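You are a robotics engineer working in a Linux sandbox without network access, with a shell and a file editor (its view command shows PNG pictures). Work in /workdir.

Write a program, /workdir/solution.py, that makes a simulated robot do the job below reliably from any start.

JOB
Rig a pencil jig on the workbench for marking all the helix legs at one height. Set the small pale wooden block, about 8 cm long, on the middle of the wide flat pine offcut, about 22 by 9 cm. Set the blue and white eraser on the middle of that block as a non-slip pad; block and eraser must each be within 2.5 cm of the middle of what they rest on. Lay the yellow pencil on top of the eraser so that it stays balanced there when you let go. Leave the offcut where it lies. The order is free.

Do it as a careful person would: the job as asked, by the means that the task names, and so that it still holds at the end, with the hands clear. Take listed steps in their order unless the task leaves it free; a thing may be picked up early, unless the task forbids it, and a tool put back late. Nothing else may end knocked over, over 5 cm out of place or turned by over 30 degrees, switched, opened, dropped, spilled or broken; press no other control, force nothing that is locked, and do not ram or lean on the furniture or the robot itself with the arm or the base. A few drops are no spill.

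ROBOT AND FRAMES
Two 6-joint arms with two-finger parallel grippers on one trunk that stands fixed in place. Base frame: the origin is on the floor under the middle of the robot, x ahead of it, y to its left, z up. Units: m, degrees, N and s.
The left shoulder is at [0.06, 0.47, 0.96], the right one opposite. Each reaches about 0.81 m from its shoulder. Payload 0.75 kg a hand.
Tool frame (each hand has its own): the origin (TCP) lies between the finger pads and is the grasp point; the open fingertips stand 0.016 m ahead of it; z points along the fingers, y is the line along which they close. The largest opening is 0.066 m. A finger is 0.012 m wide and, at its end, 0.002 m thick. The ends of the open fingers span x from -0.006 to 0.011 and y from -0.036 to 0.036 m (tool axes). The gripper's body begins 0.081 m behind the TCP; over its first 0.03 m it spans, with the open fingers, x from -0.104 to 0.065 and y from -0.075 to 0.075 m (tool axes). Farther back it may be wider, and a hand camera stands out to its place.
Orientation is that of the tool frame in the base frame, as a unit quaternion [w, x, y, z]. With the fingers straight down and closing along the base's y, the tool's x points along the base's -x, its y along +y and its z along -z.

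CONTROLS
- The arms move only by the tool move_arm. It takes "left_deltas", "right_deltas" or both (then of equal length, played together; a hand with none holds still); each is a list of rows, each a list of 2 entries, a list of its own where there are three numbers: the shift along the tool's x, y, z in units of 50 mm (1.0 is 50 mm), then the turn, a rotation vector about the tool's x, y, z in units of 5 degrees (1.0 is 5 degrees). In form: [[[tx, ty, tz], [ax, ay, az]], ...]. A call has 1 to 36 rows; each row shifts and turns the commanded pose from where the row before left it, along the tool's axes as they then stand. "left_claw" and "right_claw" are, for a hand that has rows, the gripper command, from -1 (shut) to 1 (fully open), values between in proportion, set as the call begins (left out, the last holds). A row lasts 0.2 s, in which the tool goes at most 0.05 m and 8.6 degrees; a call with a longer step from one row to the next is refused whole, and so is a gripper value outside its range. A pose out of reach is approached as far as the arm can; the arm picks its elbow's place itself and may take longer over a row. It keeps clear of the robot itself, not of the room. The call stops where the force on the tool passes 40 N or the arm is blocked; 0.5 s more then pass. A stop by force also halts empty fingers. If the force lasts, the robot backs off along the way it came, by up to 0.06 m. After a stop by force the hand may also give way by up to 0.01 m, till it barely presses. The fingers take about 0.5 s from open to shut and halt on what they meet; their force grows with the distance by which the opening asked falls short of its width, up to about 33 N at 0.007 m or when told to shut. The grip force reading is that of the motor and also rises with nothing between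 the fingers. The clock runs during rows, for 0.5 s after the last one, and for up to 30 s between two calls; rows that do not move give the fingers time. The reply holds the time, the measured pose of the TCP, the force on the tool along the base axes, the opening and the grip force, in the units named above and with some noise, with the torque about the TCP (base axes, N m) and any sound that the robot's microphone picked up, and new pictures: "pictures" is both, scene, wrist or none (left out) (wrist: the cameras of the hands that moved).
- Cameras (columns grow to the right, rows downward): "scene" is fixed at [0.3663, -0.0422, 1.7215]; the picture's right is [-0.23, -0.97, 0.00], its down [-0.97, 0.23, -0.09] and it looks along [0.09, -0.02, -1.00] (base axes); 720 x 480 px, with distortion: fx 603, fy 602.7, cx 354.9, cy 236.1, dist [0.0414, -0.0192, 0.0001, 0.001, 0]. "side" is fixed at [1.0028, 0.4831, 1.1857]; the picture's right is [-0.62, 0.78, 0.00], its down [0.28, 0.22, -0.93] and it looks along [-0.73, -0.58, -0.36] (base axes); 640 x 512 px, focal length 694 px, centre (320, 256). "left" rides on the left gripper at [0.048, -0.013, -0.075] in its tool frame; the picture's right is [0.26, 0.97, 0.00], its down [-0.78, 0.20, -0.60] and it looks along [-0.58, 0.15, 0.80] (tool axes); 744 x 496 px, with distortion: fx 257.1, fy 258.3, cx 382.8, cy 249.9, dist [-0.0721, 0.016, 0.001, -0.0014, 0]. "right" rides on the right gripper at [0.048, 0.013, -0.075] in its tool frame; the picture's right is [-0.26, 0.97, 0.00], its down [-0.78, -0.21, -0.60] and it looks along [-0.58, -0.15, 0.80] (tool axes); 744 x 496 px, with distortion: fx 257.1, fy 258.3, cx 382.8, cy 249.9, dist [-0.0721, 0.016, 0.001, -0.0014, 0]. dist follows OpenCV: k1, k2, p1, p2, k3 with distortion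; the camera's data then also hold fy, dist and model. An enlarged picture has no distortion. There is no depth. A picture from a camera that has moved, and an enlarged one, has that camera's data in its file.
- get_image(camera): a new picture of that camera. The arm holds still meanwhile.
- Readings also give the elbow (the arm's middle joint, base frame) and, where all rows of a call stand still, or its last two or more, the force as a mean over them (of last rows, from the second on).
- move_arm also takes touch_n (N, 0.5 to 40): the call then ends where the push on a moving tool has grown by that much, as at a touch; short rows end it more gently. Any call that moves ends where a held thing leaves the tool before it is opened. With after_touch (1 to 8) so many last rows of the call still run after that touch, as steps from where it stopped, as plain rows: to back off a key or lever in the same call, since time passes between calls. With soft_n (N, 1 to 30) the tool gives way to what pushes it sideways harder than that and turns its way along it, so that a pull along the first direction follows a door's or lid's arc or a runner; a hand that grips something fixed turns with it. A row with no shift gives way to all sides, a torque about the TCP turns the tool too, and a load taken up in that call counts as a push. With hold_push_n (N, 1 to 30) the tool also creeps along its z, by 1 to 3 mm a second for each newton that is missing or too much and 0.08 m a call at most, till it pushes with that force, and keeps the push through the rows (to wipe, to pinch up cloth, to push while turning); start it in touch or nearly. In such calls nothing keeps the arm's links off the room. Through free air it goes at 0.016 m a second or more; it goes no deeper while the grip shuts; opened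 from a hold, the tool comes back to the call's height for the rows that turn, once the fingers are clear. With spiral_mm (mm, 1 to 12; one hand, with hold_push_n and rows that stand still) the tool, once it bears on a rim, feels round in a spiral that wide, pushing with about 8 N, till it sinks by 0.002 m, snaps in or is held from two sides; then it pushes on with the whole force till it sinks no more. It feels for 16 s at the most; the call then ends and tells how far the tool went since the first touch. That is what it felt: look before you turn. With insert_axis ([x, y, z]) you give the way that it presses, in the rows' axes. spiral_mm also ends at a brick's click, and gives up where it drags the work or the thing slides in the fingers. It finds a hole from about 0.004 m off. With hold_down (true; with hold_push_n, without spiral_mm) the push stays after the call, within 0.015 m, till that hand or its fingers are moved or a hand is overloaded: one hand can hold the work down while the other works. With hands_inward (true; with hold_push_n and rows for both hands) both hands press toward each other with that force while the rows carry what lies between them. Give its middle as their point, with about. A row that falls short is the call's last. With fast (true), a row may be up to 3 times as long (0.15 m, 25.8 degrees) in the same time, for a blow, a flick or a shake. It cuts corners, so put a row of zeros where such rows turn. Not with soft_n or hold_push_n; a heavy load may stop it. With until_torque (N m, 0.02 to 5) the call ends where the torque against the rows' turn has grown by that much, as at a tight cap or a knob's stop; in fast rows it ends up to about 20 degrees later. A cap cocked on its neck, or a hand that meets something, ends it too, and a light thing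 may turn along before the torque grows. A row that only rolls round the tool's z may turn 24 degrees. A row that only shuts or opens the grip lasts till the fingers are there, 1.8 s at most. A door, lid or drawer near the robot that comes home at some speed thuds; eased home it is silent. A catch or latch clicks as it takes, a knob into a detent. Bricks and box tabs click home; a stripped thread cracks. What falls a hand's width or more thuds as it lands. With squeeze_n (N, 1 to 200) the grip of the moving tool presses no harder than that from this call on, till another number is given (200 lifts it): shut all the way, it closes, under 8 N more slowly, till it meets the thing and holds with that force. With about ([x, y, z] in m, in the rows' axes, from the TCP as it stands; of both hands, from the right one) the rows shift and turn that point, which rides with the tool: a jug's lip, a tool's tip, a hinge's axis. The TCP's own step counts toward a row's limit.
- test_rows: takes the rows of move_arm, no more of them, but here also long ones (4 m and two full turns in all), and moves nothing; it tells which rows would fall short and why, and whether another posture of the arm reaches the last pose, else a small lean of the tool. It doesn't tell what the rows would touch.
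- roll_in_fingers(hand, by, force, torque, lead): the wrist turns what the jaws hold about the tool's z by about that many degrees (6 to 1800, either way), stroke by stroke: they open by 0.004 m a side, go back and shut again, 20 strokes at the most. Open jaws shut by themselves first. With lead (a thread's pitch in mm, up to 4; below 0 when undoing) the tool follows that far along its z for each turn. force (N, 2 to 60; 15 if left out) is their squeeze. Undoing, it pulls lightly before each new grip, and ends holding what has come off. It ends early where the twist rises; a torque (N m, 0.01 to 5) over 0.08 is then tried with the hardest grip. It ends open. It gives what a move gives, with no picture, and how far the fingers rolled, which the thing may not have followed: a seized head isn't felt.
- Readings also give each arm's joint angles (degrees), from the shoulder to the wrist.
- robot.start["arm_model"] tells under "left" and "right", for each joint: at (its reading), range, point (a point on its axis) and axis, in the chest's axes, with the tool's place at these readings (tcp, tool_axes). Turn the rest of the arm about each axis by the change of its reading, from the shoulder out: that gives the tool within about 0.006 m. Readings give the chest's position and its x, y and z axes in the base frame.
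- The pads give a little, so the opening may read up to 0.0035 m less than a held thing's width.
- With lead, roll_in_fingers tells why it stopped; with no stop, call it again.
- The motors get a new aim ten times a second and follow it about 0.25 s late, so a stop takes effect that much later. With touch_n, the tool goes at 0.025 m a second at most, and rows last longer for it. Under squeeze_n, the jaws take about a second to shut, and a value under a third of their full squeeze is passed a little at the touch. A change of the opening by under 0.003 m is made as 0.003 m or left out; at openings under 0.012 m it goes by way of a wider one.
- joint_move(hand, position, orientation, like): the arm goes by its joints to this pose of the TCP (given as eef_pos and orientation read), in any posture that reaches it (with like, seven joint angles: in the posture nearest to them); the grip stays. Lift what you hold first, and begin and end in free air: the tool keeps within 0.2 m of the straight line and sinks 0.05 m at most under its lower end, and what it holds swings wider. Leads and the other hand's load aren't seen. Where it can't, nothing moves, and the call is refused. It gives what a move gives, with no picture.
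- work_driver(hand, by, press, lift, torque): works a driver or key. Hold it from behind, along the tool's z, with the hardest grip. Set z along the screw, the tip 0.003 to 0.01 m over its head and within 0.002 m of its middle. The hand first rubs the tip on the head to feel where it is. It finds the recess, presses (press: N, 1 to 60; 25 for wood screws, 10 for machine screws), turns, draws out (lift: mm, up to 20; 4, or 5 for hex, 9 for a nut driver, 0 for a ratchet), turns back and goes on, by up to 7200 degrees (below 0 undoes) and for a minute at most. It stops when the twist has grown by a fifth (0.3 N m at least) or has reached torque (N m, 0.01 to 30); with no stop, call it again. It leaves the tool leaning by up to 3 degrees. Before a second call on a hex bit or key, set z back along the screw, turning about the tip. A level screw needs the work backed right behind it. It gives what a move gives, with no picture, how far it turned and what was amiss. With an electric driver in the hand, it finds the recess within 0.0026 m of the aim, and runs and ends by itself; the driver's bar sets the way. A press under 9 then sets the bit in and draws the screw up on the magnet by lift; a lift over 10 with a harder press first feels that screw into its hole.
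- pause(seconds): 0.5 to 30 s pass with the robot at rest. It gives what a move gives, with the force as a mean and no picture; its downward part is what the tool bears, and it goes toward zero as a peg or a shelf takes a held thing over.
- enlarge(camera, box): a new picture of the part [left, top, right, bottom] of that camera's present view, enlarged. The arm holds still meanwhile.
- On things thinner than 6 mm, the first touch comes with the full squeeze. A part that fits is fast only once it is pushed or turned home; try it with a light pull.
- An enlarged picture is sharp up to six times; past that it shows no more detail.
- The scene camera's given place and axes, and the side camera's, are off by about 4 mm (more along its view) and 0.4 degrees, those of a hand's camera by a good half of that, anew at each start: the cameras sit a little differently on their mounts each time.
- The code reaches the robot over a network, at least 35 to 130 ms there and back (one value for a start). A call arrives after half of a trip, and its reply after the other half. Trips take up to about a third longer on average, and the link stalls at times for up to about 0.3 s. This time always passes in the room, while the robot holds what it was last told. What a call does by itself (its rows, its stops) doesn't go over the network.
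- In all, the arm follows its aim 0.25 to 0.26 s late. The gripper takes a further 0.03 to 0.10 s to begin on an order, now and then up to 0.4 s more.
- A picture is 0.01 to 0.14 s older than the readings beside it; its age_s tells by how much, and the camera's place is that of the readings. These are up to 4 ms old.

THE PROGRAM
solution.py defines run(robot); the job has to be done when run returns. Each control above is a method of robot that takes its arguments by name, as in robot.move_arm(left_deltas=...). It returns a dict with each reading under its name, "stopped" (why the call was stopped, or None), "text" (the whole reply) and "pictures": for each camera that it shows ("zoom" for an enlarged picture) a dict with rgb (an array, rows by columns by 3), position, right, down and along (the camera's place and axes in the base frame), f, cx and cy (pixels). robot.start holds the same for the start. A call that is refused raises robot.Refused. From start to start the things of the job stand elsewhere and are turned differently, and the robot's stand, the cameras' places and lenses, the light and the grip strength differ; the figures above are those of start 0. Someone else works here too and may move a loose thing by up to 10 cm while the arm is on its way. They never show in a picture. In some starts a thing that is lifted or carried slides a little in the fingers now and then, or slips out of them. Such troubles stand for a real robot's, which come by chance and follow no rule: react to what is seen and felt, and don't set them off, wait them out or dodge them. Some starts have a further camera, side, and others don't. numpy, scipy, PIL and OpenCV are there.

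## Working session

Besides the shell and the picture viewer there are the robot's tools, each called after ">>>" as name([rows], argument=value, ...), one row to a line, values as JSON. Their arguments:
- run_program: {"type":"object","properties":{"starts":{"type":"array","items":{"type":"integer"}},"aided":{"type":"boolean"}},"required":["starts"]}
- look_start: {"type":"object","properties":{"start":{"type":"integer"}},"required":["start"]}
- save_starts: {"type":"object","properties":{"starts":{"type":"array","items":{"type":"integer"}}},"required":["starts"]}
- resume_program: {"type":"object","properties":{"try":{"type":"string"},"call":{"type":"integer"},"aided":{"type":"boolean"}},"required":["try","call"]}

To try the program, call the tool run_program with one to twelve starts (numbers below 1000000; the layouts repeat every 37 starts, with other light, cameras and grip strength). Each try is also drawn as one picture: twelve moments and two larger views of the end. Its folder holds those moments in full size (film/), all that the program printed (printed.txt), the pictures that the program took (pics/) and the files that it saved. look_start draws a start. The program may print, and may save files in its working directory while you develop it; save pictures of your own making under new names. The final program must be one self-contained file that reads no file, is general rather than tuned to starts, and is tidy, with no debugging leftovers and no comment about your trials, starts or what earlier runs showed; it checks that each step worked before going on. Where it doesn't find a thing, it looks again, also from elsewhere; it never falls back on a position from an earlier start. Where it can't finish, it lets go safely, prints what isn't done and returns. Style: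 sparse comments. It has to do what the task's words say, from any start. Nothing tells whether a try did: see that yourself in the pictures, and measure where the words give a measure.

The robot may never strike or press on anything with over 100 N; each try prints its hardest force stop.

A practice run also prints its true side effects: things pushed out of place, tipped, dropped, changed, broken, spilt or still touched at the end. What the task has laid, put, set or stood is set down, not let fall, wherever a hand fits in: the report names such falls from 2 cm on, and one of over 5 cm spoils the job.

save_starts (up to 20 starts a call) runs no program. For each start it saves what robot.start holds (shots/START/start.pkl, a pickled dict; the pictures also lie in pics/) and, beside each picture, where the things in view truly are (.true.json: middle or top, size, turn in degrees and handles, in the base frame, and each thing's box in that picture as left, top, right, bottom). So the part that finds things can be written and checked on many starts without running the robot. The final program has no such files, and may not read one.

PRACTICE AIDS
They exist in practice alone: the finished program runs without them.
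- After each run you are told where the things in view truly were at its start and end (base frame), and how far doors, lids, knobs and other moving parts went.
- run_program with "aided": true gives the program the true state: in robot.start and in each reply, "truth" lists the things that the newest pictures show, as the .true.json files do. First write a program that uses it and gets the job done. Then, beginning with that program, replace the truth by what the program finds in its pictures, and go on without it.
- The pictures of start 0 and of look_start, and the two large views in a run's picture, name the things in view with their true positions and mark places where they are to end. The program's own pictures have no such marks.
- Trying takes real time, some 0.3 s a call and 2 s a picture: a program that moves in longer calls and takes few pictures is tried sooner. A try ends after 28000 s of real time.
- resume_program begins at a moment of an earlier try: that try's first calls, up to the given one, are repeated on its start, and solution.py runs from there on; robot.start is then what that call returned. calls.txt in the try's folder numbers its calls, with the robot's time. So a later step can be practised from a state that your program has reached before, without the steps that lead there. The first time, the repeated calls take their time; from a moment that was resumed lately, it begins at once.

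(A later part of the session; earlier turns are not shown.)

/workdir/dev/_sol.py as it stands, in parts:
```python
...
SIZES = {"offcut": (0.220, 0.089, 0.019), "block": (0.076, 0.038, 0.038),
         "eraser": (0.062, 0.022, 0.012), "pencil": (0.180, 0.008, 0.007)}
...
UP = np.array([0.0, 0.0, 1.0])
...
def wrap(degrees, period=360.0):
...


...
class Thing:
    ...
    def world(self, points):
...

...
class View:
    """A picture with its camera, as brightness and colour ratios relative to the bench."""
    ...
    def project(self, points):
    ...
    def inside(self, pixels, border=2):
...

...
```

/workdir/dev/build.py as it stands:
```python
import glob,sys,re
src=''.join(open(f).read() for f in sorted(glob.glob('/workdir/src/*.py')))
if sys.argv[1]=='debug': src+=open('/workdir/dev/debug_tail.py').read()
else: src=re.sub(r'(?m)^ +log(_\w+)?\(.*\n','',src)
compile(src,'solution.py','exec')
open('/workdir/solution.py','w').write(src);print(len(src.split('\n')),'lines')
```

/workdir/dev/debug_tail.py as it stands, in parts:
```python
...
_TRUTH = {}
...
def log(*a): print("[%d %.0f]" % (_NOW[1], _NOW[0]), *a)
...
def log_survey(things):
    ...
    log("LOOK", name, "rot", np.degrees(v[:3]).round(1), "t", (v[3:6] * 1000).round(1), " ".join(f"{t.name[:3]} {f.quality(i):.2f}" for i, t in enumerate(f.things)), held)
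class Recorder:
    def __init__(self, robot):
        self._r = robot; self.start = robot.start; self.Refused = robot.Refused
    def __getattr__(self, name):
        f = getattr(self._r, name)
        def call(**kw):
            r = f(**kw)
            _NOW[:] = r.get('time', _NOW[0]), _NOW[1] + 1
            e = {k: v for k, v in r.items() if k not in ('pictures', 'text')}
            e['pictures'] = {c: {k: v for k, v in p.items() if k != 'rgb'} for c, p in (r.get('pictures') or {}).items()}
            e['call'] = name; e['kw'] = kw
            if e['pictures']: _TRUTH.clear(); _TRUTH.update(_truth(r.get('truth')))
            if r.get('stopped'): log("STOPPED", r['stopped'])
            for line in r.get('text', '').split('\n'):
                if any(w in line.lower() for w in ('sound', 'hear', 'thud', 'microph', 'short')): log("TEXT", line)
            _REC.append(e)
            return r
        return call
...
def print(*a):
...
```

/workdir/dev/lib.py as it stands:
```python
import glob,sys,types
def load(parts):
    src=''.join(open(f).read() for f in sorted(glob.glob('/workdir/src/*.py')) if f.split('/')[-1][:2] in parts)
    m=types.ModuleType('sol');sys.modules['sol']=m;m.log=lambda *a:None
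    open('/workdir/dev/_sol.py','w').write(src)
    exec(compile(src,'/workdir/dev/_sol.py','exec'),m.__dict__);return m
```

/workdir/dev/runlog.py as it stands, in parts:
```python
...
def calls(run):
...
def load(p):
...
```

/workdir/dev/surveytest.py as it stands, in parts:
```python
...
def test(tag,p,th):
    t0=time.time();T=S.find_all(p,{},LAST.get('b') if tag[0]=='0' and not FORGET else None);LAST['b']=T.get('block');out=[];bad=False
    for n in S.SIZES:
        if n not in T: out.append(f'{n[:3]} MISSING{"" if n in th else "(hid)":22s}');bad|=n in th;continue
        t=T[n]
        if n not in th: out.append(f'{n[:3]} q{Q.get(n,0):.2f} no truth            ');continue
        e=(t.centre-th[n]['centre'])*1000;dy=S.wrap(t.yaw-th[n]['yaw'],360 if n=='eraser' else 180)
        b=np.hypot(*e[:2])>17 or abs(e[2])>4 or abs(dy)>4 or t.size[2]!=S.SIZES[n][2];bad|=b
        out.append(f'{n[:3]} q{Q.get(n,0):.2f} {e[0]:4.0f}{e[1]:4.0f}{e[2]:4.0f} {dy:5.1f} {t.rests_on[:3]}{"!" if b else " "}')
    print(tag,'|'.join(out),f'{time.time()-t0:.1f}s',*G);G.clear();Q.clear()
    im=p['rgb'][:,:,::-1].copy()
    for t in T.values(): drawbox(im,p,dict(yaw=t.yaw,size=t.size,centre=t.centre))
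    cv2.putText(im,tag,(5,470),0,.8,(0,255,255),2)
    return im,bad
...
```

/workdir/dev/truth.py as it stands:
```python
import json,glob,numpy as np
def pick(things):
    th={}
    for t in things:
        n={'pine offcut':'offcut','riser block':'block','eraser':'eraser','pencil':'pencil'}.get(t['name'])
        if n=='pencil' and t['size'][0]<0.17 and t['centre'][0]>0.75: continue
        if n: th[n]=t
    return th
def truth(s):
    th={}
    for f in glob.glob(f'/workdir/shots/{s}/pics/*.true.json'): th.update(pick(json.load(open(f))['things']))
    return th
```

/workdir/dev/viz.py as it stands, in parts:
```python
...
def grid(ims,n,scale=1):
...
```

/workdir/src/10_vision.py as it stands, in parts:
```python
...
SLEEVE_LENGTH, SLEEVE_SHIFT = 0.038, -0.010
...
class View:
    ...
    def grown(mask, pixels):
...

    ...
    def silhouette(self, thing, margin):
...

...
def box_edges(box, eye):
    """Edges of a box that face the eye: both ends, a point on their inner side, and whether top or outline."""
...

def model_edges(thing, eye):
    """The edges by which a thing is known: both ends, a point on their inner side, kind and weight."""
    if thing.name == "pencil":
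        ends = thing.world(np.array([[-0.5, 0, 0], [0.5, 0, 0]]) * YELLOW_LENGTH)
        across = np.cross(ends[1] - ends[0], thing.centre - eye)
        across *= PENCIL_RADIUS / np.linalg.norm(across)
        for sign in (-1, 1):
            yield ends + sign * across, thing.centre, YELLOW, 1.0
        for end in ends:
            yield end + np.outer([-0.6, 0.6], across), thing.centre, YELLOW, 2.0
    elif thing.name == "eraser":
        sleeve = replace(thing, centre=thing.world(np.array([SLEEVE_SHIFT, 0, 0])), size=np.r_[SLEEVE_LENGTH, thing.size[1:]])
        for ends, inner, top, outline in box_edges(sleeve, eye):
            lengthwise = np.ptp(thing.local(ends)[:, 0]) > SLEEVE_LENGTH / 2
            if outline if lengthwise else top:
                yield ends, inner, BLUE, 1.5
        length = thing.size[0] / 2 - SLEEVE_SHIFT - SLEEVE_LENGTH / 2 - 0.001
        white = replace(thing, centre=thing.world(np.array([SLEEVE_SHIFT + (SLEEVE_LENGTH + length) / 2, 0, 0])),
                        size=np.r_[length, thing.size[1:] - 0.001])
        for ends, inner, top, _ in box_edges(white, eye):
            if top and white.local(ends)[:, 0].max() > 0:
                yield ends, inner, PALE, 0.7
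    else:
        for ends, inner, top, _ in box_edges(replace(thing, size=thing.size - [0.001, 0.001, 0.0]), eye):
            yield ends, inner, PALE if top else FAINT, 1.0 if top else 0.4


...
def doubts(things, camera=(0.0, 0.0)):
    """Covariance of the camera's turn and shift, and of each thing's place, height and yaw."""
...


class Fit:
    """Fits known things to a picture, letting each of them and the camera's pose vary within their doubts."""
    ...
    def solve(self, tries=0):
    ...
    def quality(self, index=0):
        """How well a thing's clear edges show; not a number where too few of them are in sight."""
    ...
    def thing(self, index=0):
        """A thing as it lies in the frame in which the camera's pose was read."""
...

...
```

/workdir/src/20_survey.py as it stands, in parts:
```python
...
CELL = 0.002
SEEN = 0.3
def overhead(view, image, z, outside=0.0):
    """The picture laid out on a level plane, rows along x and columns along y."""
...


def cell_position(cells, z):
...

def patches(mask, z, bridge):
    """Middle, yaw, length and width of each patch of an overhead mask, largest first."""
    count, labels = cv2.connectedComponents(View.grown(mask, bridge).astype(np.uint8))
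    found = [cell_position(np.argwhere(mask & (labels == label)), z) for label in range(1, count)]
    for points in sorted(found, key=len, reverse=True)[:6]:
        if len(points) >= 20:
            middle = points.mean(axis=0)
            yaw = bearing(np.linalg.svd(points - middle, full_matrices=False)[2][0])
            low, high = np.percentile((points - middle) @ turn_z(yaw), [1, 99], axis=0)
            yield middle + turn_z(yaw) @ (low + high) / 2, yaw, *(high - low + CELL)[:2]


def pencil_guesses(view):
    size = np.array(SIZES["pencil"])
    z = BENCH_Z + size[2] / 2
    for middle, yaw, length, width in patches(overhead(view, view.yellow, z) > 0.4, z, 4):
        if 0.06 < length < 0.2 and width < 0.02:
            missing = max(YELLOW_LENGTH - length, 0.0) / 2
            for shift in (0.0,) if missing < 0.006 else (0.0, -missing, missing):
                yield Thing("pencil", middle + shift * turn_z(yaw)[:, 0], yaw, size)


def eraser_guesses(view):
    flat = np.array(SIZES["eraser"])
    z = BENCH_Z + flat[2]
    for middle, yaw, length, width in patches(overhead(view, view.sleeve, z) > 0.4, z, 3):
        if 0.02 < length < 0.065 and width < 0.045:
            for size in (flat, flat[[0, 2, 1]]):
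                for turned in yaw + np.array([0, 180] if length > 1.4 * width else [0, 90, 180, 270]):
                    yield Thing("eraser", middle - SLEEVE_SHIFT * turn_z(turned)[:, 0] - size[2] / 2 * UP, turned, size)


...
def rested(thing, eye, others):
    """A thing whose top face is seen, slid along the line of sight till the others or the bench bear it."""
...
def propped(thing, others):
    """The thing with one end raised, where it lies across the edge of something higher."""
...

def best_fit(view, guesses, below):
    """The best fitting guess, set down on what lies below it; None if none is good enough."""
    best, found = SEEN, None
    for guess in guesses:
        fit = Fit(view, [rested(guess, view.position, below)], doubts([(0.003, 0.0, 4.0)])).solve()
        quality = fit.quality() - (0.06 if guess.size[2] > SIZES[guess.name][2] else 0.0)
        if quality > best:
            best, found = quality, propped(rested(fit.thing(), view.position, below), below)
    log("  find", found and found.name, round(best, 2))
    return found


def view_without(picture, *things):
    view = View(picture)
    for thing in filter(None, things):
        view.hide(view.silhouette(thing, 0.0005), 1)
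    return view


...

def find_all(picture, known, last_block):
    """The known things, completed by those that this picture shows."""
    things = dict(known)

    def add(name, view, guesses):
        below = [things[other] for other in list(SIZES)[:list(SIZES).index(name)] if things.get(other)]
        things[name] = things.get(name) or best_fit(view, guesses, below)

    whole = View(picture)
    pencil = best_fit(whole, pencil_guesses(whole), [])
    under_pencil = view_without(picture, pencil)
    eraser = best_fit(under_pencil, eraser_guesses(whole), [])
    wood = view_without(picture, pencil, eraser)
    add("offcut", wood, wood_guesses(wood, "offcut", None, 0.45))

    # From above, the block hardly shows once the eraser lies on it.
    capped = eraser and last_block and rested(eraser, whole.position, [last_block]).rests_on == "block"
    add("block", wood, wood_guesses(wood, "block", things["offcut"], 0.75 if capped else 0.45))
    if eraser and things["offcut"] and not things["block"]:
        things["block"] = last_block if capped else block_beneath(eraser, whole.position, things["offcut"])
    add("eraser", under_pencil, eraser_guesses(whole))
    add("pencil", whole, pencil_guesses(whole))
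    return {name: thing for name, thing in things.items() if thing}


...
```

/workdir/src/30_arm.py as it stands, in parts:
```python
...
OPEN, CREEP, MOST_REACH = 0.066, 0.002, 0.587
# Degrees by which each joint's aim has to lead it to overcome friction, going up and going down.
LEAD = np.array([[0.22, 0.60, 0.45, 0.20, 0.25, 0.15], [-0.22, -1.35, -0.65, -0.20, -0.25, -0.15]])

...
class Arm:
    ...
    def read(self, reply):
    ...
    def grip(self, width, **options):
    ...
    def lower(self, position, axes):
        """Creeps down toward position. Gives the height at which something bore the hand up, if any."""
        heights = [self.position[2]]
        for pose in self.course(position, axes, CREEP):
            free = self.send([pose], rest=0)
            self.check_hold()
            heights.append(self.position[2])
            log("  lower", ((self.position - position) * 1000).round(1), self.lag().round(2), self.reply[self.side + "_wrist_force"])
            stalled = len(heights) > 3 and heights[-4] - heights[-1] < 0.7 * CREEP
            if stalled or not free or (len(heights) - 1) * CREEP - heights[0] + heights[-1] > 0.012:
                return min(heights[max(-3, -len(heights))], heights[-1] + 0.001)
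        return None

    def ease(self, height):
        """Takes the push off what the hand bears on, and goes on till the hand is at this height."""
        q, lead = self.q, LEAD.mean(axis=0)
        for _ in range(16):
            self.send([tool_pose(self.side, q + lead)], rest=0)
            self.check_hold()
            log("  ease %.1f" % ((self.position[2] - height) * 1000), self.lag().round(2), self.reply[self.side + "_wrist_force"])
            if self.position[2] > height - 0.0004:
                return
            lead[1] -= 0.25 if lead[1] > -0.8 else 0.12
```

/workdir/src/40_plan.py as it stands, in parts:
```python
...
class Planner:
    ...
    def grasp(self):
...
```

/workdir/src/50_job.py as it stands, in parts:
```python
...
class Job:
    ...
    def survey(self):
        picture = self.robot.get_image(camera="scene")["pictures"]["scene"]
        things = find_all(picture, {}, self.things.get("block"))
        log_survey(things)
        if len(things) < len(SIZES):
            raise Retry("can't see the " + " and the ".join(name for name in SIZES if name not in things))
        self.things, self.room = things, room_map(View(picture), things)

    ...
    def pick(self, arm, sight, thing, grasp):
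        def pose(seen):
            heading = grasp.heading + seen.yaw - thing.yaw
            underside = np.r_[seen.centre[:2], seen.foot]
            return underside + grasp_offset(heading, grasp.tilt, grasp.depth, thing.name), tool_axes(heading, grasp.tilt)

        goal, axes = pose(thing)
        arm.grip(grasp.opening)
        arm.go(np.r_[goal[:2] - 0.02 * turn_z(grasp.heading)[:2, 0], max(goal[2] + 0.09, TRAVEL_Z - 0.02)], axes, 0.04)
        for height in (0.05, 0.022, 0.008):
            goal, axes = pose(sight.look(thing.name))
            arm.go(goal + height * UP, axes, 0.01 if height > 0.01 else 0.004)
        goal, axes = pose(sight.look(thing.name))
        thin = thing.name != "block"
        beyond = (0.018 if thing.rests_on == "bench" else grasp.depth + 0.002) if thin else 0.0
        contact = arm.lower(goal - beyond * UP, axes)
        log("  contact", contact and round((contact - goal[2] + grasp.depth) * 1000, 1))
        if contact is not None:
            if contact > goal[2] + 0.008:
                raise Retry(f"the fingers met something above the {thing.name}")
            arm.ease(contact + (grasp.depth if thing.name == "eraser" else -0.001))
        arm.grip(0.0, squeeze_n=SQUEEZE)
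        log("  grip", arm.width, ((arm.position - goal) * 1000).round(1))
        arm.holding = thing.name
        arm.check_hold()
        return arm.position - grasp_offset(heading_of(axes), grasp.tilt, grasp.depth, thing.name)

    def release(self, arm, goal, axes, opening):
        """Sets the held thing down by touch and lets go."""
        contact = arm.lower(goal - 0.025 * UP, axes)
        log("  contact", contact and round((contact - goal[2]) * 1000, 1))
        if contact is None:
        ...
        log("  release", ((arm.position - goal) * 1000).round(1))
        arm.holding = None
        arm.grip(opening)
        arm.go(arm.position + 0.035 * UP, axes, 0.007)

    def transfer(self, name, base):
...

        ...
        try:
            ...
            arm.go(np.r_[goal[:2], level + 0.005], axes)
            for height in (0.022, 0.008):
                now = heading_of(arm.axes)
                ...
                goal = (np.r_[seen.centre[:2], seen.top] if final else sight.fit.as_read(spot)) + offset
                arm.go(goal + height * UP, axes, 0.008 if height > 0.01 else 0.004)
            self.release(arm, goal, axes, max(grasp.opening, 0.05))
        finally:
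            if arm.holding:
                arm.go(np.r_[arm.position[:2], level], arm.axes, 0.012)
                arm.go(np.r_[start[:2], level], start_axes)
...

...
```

View /workdir/dev/o2.png

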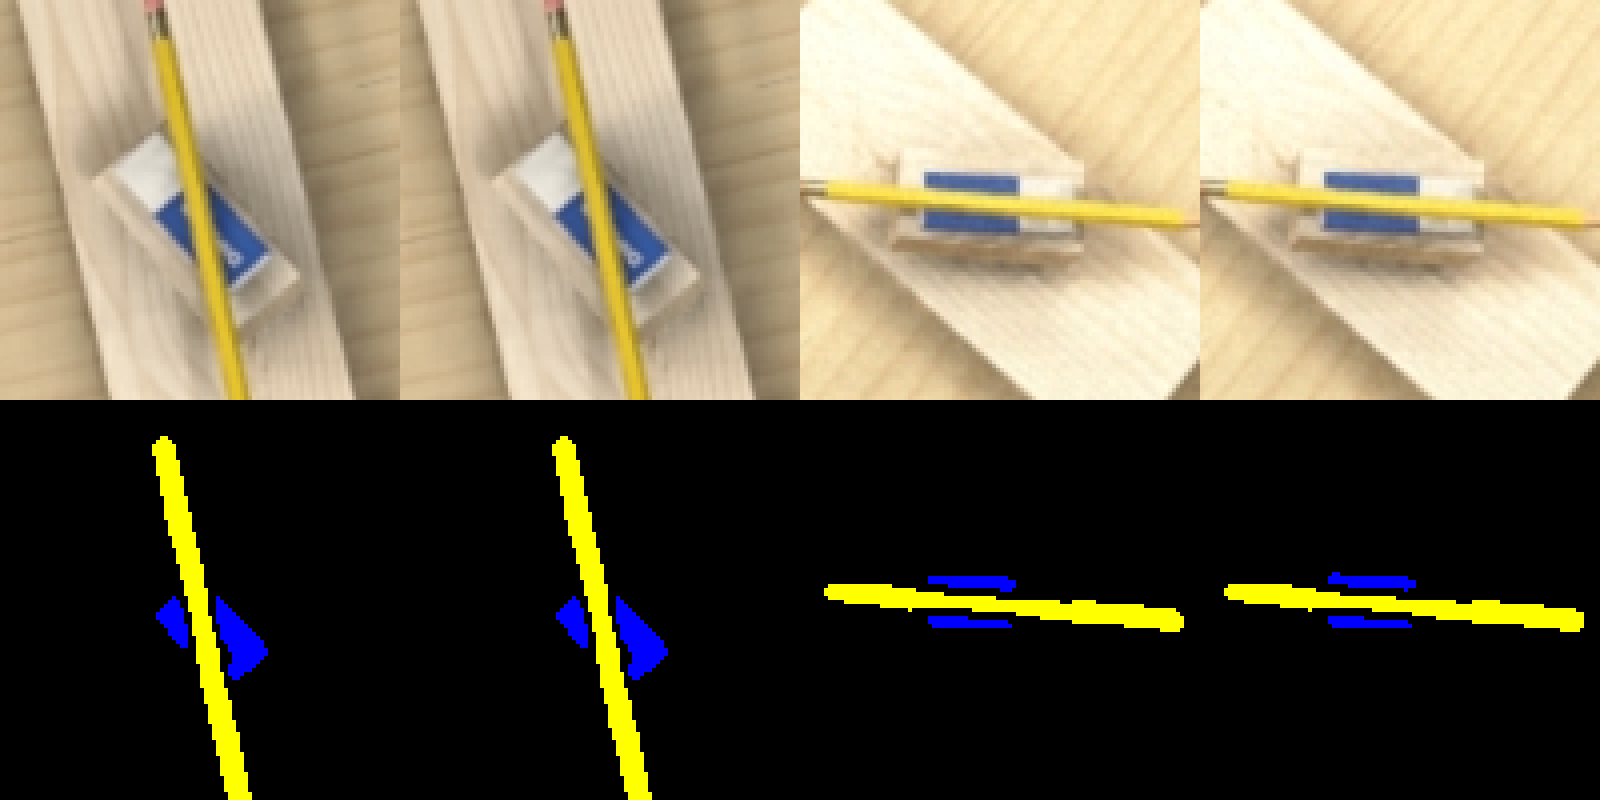

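```bash
cd /workdir; python - <<'E'
p='src/20_survey.py';s=open(p).read()
s=s.replace("patches(overhead(view, view.sleeve, z) > 0.4, z, 3)","patches(overhead(view, view.sleeve, z) > 0.4, z, 5)")
a=s.index("def best_fit");b=s.index("def view_without")
s=s[:a]+'''def sleeve_match(view, eraser):
    """How well the blue near an eraser agrees with where its sleeve would be, from 0 to 1."""
    sleeve = view.silhouette(sleeve_of(eraser), -0.0005) & ~view.hidden
    blue = (view.blue > 0.3) & (view.red < -0.13) & view.silhouette(eraser, 0.015) & view.grown(view.sleeve, 2) & ~view.hidden
    return (sleeve & blue).sum() / max((sleeve | blue).sum(), 1)


def best_fit(view, guesses, below, expected=None):
    """The best fitting guess, set down on what lies below it; None if none is good enough."""
    best, found = -np.inf, None
    for guess in [*guesses, *filter(None, [expected])]:
        fit = Fit(view, [rested(guess, view.position, below)], doubts([(0.003, 0.0, 4.0)])).solve(tries=150)
        merit = fit.quality() + (0.06 if guess is expected else 0.0)
        if guess.name == "eraser":
            merit += sleeve_match(view, fit.thing()) - (0.1 if guess.size[2] > SIZES["eraser"][2] else 0.0)
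        if fit.quality() > SEEN and merit > best:
            best, found = merit, propped(rested(fit.thing(), view.position, below), below)
    log("  find", found and found.name, round(best, 2))
    return found


'''+s[b:]
s=s.replace("def find_all(picture, known, last_block):","def find_all(picture, known, expected):")
s=s.replace("things[name] = things.get(name) or best_fit(view, guesses, below)","things[name] = things.get(name) or best_fit(view, guesses, below, expected.get(name) if name == \"eraser\" else None)")
s=s.replace("eraser = best_fit(under_pencil, eraser_guesses(whole), [])","eraser = best_fit(under_pencil, eraser_guesses(whole), [], expected.get(\"eraser\"))")
s=s.replace("    capped = eraser and","    last_block = expected.get(\"block\")\n    capped = eraser and")
open(p,'w').write(s)

p='src/10_vision.py';s=open(p).read()
s=s.replace('''        sleeve = replace(thing, centre=thing.world(np.array([SLEEVE_SHIFT, 0, 0])), size=np.r_[SLEEVE_LENGTH, thing.size[1:]])
        for ends, inner, top, outline in box_edges(sleeve, eye):''','''        for ends, inner, top, outline in box_edges(sleeve_of(thing), eye):''')
s=s.replace('''def model_edges(''','''def sleeve_of(eraser):
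    return replace(eraser, centre=eraser.world(np.array([SLEEVE_SHIFT, 0, 0])), size=np.r_[SLEEVE_LENGTH, eraser.size[1:]])


def model_edges(''')
open(p,'w').write(s)

p='src/30_arm.py';s=open(p).read()
s=s.replace("[[0.22, 0.60, 0.45,","[[0.22, 0.35, 0.45,")
s=s.replace('''            stalled = len(heights) > 3 and heights[-4] - heights[-1] < 0.7 * CREEP
            if stalled or not free or (len(heights) - 1) * CREEP - heights[0] + heights[-1] > 0.012:
''','''            travel = heights[0] - heights[-1]
            stalled = len(heights) > 3 and travel > 0.003 and heights[-4] - heights[-1] < 0.7 * CREEP
            if stalled or not free or (len(heights) - 1) * CREEP - travel > 0.014:
''')
s=s.replace("lead[1] -= 0.25 if lead[1] > -0.8 else 0.12","lead[1] -= 0.3 if lead[1] > -1.0 else 0.18")
open(p,'w').write(s)

p='src/50_job.py';s=open(p).read()
s=s.replace('find_all(picture, {}, self.things.get("block"))','find_all(picture, {}, self.things)')
s=s.replace("for height in (0.05, 0.022, 0.008):","for height in (0.05, 0.025, 0.01):").replace("for height in (0.022, 0.008):","for height in (0.025, 0.012):").replace("0.008 if height > 0.01 else 0.004","0.008 if height > 0.02 else 0.004").replace("0.01 if height > 0.01 else 0.004","0.01 if height > 0.02 else 0.005")
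s=s.replace('''            self.release(arm, goal, axes, max(grasp.opening, 0.05))
''','''            self.release(arm, goal, axes, max(grasp.opening, 0.05))
            yaw = heading + 180 * (abs(wrap(thing.yaw - grasp.heading)) > 90)
            self.things[name] = Thing(name, spot + thing.size[2] / 2 * UP, yaw, thing.size)
''')
s=s.replace('''        arm.holding = None
        arm.grip(opening)
''','''        log_truth(self.robot, arm)
        arm.holding = None
        arm.grip(opening)
''')
open(p,'w').write(s)
p='dev/debug_tail.py';s=open(p).read()
s=s.replace("class Recorder:",'''def log_truth(robot, arm):
    if 'truth' in robot.start:
        robot.get_image(camera=arm.side)
        if arm.holding in _TRUTH: log("  true before release", arm.holding, _TRUTH[arm.holding]['centre'], _TRUTH[arm.holding]['size'])
class Recorder:''')
open(p,'w').write(s)
E
cd dev; sed -i "s/LAST.get('b') if tag\[0\]=='0' and not FORGET else None);LAST\['b'\]=T.get('block')/dict(LAST) if tag[0]=='0' and not FORGET else {});LAST.update(T)/" surveytest.py;  FORGET=1 python surveytest.py  006_start0 006_start1 005_start2 | sed 's/ ben //g' | cut -c1-170; python surveytest.py $(seq 0 36) | grep "!\|MISS" | sed 's/ ben //g'; cd ..; python dev/build.py debug
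```

```text
006_start0   3 off q0.79   -2   4   1   0.4|blo q0.79   -1   5   0   0.4|era q1.55   -1   4   0   0.7|pen q0.64   -2   6   1   0.6 1.6s 1.17
006_start0  33 off q0.78   -2   4   1   0.5|blo q0.65   -2   5   0   0.0 off |era q1.55   -1   4   0   0.6|pen q0.64   -2   6   1   0.6 1.3s 0.87
006_start0  41 off q0.78   -2   4   1   0.4|blo q0.65   -2   5   0   0.0 off |era q1.55   -0   4   0   1.3|pen q0.64   -2   6   1   0.6 1.3s 0.87
006_start0  82 off q0.78   -2   5   1   0.5|blo q0.00    1   4   0   2.9 off |era q1.57   -3   4   0   1.0 blo |pen q0.64   -2   6   1   0.6 1.5s 0.35
006_start0 116 off q0.78   -2   4   1   0.5|blo q0.00   -1   4   0  25.1 off!|era q1.07   -5   7   0  23.2 blo!|pen q0.69    0   4   1   0.1 era  1.7s 0.27
006_start0 121 off q0.78   -2   4   1   0.5|blo q0.00  -13 -10   0  25.6 off!|era q1.07   -5   7   0  23.2 blo!|pen q0.69    0   4   1   0.1 era  1.6s 0.27
006_start0 126 off q0.78   -2   4   1   0.5|blo q0.00  -13 -10   0  25.7 off!|era q1.07   -5   7   0  23.2 blo!|pen q0.69    0   4   1   0.1 era  1.7s 0.27
006_start0 131 off q0.78   -2   5   1   0.5|blo q0.00  -13 -11   0  25.7 off!|era q1.07   -5   7   0  23.2 blo!|pen q0.69    0   4   1   0.1 era  1.7s 0.27
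006_start1   3 off q0.78   -1  -3   1   0.8|blo q0.81   -1  -1   0   0.4|era q1.43    1  -2   0   0.5|pen q0.52   -2  -6   1   0.3 1.6s 1.12
006_start1  35 off q0.76   -1  -3   1   0.7|blo q0.68   -1  -3   0   0.4 off |era q1.44    1  -2   0   0.4|pen q0.53   -2  -6   1   0.2 1.7s 0.82
006_start1  77 off q0.76   -1  -3   1   0.7|blo q0.00   -1  -5   0   3.0 off |era q1.43   -1  -3   0   0.2 blo |pen q0.53   -2  -6   1   0.3 1.9s 0.38
006_start1 110 off q0.76   -1  -3   1   0.7|blo q0.00   -1  -5   0   2.9 off |era q1.43   -1  -3   0   0.1 blo |pen q0.54   -1  -6   1   0.4 1.7s 0.35
006_start1 141 off q0.77   -1  -3   1   0.8|blo q0.00   -3  -3   0  32.2 off!|era q0.63   -6  -2   5  29.4 blo!|pen q0.63   -2  -1   9   0.1 an ! 2.5s 0.37
006_start1 146 off q0.77   -1  -3   1   0.8|blo q0.00   -3  -3   0  32.1 off!|era q0.64   -6  -2   5  29.3 blo!|pen q0.63   -2  -1   9   0.1 an ! 2.4s 0.34
006_start1 151 off q0.77   -1  -3   1   0.8|blo q0.00   -3  -3   0  31.6 off!|era q0.68   -6   0   0  28.6 blo!|pen q0.63   -2  -4   1   0.1 era  2.3s 0.35
006_start1 156 off q0.77   -1  -3   1   0.8|blo q0.00   -3  -4   0  28.8 off!|era q0.74   -6   0   0  25.8 blo!|pen q0.63   -2  -4   1   0.1 era  2.4s 0.34
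006_start1 161 off q0.77   -1  -3   1   0.8|blo q0.00   -2  -4   0  26.2 off!|era q0.75   -6  -1   0  23.2 blo!|pen q0.63   -2  -4   1   0.1 era  2.0s 0.37
006_start1 166 off q0.77   -1  -3   1   0.8|blo q0.00   -3  -3   0  32.2 off!|era q0.66   -6   0   0  29.1 blo!|pen q0.63   -2  -4   1   0.1 era  2.0s 0.34
006_start1 171 off q0.77   -1  -3   1   0.8|blo q0.00   -3  -3   0  31.7 off!|era q0.63   -6  -2   5  28.9 blo!|pen q0.63   -2  -1   9   0.1 an ! 1.8s 0.34
006_start1 176 off q0.77   -1  -3   1   0.8|blo q0.00   -3  -3   0  31.7 off!|era q0.65   -6  -3   5  28.9 blo!|pen q0.63   -2  -1   9   0.1 an ! 2.2s 0.35
006_start1 181 off q0.77   -1  -3   1   0.8|blo q0.00   -3  -3   0  31.7 off!|era q0.68   -6   0   0  28.7 blo!|pen q0.63   -2  -4   1   0.1 era  2.2s 0.35
006_start1 186 off q0.77   -1  -3   1   0.8|blo q0.00   -3  -4   0  28.8 off!|era q0.73   -5  -0   0  25.9 blo!|pen q0.63   -2  -4   1   0.1 era  2.2s 0.36
006_start1 191 off q0.77   -1  -3   1   0.8|blo q0.00   -2  -4   0  22.8 off!|era q0.84   -5  -1   0  19.8 blo!|pen q0.63   -2  -4   1   0.1 era  2.2s 0.34
005_start2   3 off q0.78   -3   2   1   0.5|blo q0.81   -3   1   0   0.1|era q1.49   -3   1   0   1.6|pen q0.51   -2   2   1   0.6 1.9s 1.14
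005_start2  36 off q0.78   -3   2   1   0.5|blo q0.80   -3   2   0   0.5|era q1.48   -3   1   0   1.6|pen q0.51   -2   2   1   0.6 1.9s 1.1
005_start2  77 off q0.76   -3   2   1   0.5|blo q0.69   -3   1   0   2.6 off |era q1.49   -3   1   0   1.6|pen q0.51   -2   2   1   0.6 1.9s 0.78
005_start2 100 off q0.76   -3   2   1   0.5|blo q0.69   -3   1   0   2.7 off |era q1.47   -3   1   0   1.6|pen q0.51   -2   2   1   0.6 1.9s 0.78
005_start2 139 off q0.76   -3   2   1   0.5|blo q0.69   -3   1   0   2.6 off |era q1.46   -3   0   0  -0.2|pen q0.51   -3   2   1   0.6 1.8s 0.77
005_start2 172 off q0.76   -3   2   1   0.5|blo q0.00    3   3   0  -7.6 off!|era q1.50   -2   1   0   0.4 blo |pen q0.51   -2   2   1   0.6 1.9s 0.43
005_start2 197 off MISSING                      |blo MISSING                      |era q1.22   20   3 -57 -169.6 ben!|pen MISSING                       1.0s 0.33
005_start2 213 off q0.76   -3   2   1   0.5|blo q0.00   -0  -5   0  -7.8 off!|era q0.97   -4  -5   0   0.2 blo |pen q0.60   -2   1   1   0.1 era  1.4s 0.4
  0 off q0.79   -2   4   1   0.4|blo q0.81   -1   5   0   0.4|era q1.54   -1   5   0   1.6|pen q0.30   45  63   1   0.1 ben! 1.9s 1.19
  9 off MISSING                      |blo q0.78   -5   2   0  -0.2|era q1.56   -6   1   0   0.3|pen q0.67   -3   3   1   0.3 1.6s 1.12
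 17 off q0.78   11  -1   1  -0.1|blo q0.83   11  -0   0  -0.3|era q1.47   10  -2   0   0.6|pen q0.45   42 -24   1   0.7 ben! 1.7s 1.11
 34 off q0.83   -2  -0   1   0.6|blo q0.81   -1   0   0   0.2|era q1.56   -1   1   0   1.0|pen q0.45  -13 -22   1   0.6 ben! 2.0s 0.99
1116 lines
```

```bash
cd /workdir/dev; python - <<'E'
from surveytest import *
ims=[]
for run in('005_start0','005_start2'):
    L=calls('/workdir/runs/'+run)
    for i,e in enumerate(L):
        if 'zoom' in e['pictures']:
            z=load(e['pictures']['zoom']);p=load(L[i-1]['pictures']['scene']);b=e['kw']['box']
            print(run,e['i'],z['rgb'].shape,b,z['rgb'].mean((0,1)).round(1),p['rgb'][b[1]:b[3],b[0]:b[2]].mean((0,1)).round(1),{k:v for k,v in z.items() if k in('f','fy','cx','cy','dist')})
            if e['i']>170: ims.append(z['rgb'][...,::-1])
cv2.imwrite('o2.png',grid(ims,2))
E
```

```text
005_start0 4 (482, 720, 3) [187, 114, 370, 297] [169.1 150.4 119.3] [200.2 179.6 146.1] {'f': 1590.3, 'cx': 560.9, 'cy': 321.5}
005_start0 41 (482, 720, 3) [187, 114, 370, 297] [169.3 150.5 118.8] [197.7 176.8 143.1] {'f': 1590.3, 'cx': 560.9, 'cy': 321.5}
005_start0 77 (482, 720, 3) [187, 114, 370, 297] [168.8 150.3 119.3] [194.5 174.5 142.1] {'f': 1590.3, 'cx': 560.9, 'cy': 321.5}
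005_start0 105 (482, 720, 3) [187, 114, 370, 297] [168.7 150.2 119.2] [193.8 173.7 140.9] {'f': 1590.3, 'cx': 560.9, 'cy': 321.5}
005_start0 126 (482, 720, 3) [187, 114, 370, 297] [168.8 150.3 119.4] [194.  173.9 141.1] {'f': 1590.3, 'cx': 560.9, 'cy': 321.5}
005_start2 4 (482, 720, 3) [353, 192, 463, 302] [181.5 165.6 132.8] [216.6 200.4 163.6] {'f': 1693.4, 'cx': 128.0, 'cy': 193.3}
005_start2 37 (482, 720, 3) [353, 192, 463, 302] [181.  165.2 132.5] [215.5 199.1 162.1] {'f': 1693.4, 'cx': 128.0, 'cy': 193.3}
005_start2 78 (482, 720, 3) [353, 192, 463, 302] [179.4 163.5 130.4] [212.3 195.7 158.8] {'f': 1693.4, 'cx': 128.0, 'cy': 193.3}
005_start2 101 (482, 720, 3) [353, 192, 463, 302] [179.4 163.4 130.4] [212.3 195.7 158.8] {'f': 1693.4, 'cx': 128.0, 'cy': 193.3}
005_start2 140 (482, 720, 3) [353, 192, 463, 302] [177.7 162.3 130.3] [212.1 195.6 158.7] {'f': 1693.4, 'cx': 128.0, 'cy': 193.3}
005_start2 173 (482, 720, 3) [353, 192, 463, 302] [177.2 161.8 129.7] [208.9 193.  157.6] {'f': 1693.4, 'cx': 128.0, 'cy': 193.3}
005_start2 214 (482, 720, 3) [353, 192, 463, 302] [176.9 161.1 127.6] [208.5 192.  154.3] {'f': 1693.4, 'cx': 128.0, 'cy': 193.3}
```

View /workdir/dev/o2.png

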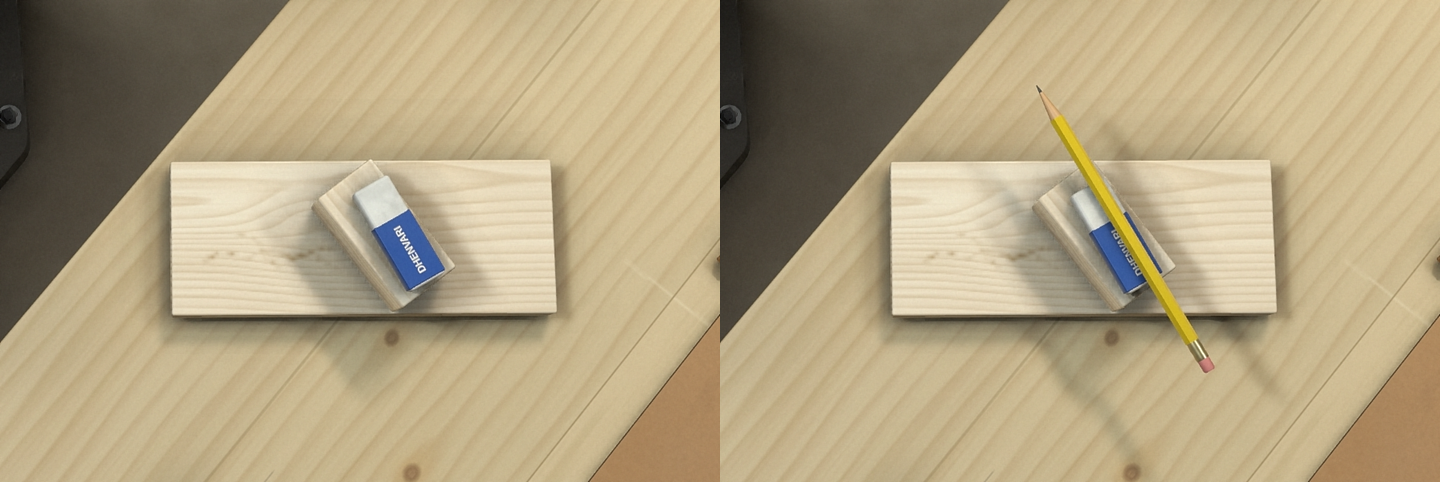

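```bash
cd /workdir; python - <<'E'
p='src/20_survey.py';s=open(p).read()
a=s.index("def patches");b=s.index("def pencil_guesses")
s=s[:a]+'''def patches(mask, z, bridge):
    """Middle, yaw, length and width of each patch of an overhead mask, largest first."""
    count, labels = cv2.connectedComponents(View.grown(mask, bridge).astype(np.uint8))
    found = [np.argwhere(mask & (labels == label)) for label in range(1, count)]
    for cells in sorted(found, key=len, reverse=True)[:6]:
        if len(cells) >= 20:
            middle, sides, yaw = cv2.minAreaRect(cells.astype(np.float32))
            yield cell_position(middle, z), yaw + 90 * (sides[1] > sides[0]), max(sides) * CELL, min(sides) * CELL


'''+s[b:]
s=s.replace('''        if fit.quality() > SEEN and merit > best:''','''        ends = view.project(fit.thing().world(np.outer([-0.4, 0.4], [guess.size[0], 0, 0])))
        if fit.quality() > SEEN and merit > best and view.inside(ends).all():''')
open(p,'w').write(s)
p='src/50_job.py';s=open(p).read()
s=s.replace('''        log_survey(things)
''','''        if "eraser" in things and things["eraser"].rests_on != "bench":
            corners = View(picture).project(things["eraser"].centre + 0.085 * np.array([[1, 1, 0], [1, -1, 0], [-1, 1, 0], [-1, -1, 0]]))
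            box = np.clip([corners.min(axis=0), corners.max(axis=0)], 0, picture["rgb"].shape[1::-1])
            zoom = self.robot.enlarge(camera="scene", box=box.ravel().astype(int).tolist())["pictures"]["zoom"]
            things.update(find_all(zoom, {name: thing for name, thing in things.items() if thing.rests_on == "bench"}, self.things))
        log_survey(things)
''').replace("0.085 * np.array","0.1 * np.array")
open(p,'w').write(s)
E
cd dev; python - <<'E'
from surveytest import *
for run in('005_start0','005_start2'):
    L=calls('/workdir/runs/'+run)
    for i,e in enumerate(L):
        if 'zoom' in e['pictures']: test(f"z{e['i']:4d}",load(e['pictures']['zoom']),pick(L[i-1]['truth']))
E
python surveytest.py $(seq 0 36) | grep "!\|MISS" | sed 's/ ben //g'; cd ..; python dev/build.py debug
```

```text
z   4 off q0.81   -2   4   1   0.5 ben |blo MISSING                      |era MISSING                      |pen MISSING                       1.1s 0.24
z  41 off q0.80   -2   4   1   0.5 ben |blo q0.70   -2   4   0   0.6 off |era MISSING                      |pen MISSING                       1.0s 0.95
z  77 off q0.80   -2   4   1   0.5 ben |blo q0.59   -3   4   0   0.6 off |era q1.49   -3   4   0   0.7 blo |pen MISSING                       1.7s 0.58
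z 105 off q0.81   -2   4   1   0.5 ben |blo q0.60   -3   4   0   0.6 off |era q1.49   -3   4   0   0.8 blo |pen q0.66   -1   5   1   0.8 ben  2.3s 0.58
z 126 off q0.80   -2   4   1   0.5 ben |blo q0.60   -3   4   0   0.6 off |era q1.49   -3   4   0   0.7 blo |pen q0.65   -1   4   1   0.7 ben  2.1s 0.58
z   4 off q0.80   -2   1   1   0.4 ben |blo MISSING                      |era MISSING                      |pen MISSING                       0.9s 0.25
z  37 off q0.81   -2   1   1   0.4 ben |blo MISSING                      |era MISSING                      |pen MISSING                       0.7s 0.34
z  78 off q0.80   -2   1   1   0.4 ben |blo q0.70   -2   1   0   0.4 off |era MISSING                      |pen MISSING                       0.8s 0.8
z 101 off q0.80   -2   1   1   0.4 ben |blo q0.70   -2   1   0   0.3 off |era MISSING                      |pen MISSING                       0.8s 0.79
z 140 off q0.80   -2   1   1   0.4 ben |blo q0.70   -2   1   0   0.4 off |era q1.51   -1   0   0   0.0 ben |pen MISSING                       1.5s 0.79
z 173 off q0.79   -2   1   1   0.4 ben |blo q0.57   -2   1   0   0.6 off |era q1.48   -2   1   0   1.1 blo |pen MISSING                       1.7s 0.46
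z 214 off q0.80   -2   1   1   0.4 ben |blo q0.00    3   1   0  -6.7 off!|era q1.49   -2   2   0   1.4 blo |pen q0.69   -1   1   1   0.2 era  2.1s 0.36
  0 off q0.79   -2   4   1   0.4|blo q0.81   -1   5   0   0.4|era q1.55   -1   4   0   1.1|pen q0.30   45  62   1  -0.0 ben! 2.1s 1.19
  9 off MISSING                      |blo q0.78   -5   2   0  -0.2|era q1.57   -6   1   0   0.9|pen q0.67   -3   3   1   0.3 2.0s 1.12
 17 off q0.78   11  -1   1  -0.1|blo q0.83   11  -0   0  -0.3|era q1.47   10  -2   0   0.5|pen q0.45   42 -24   1   0.7 ben! 2.0s 1.11
 34 off q0.83   -2  -0   1   0.6|blo q0.81   -1   0   0   0.2|era q1.55   -2   1   0   0.8|pen q0.45  -13 -22   1   0.6 ben! 1.8s 0.99
1120 lines
```

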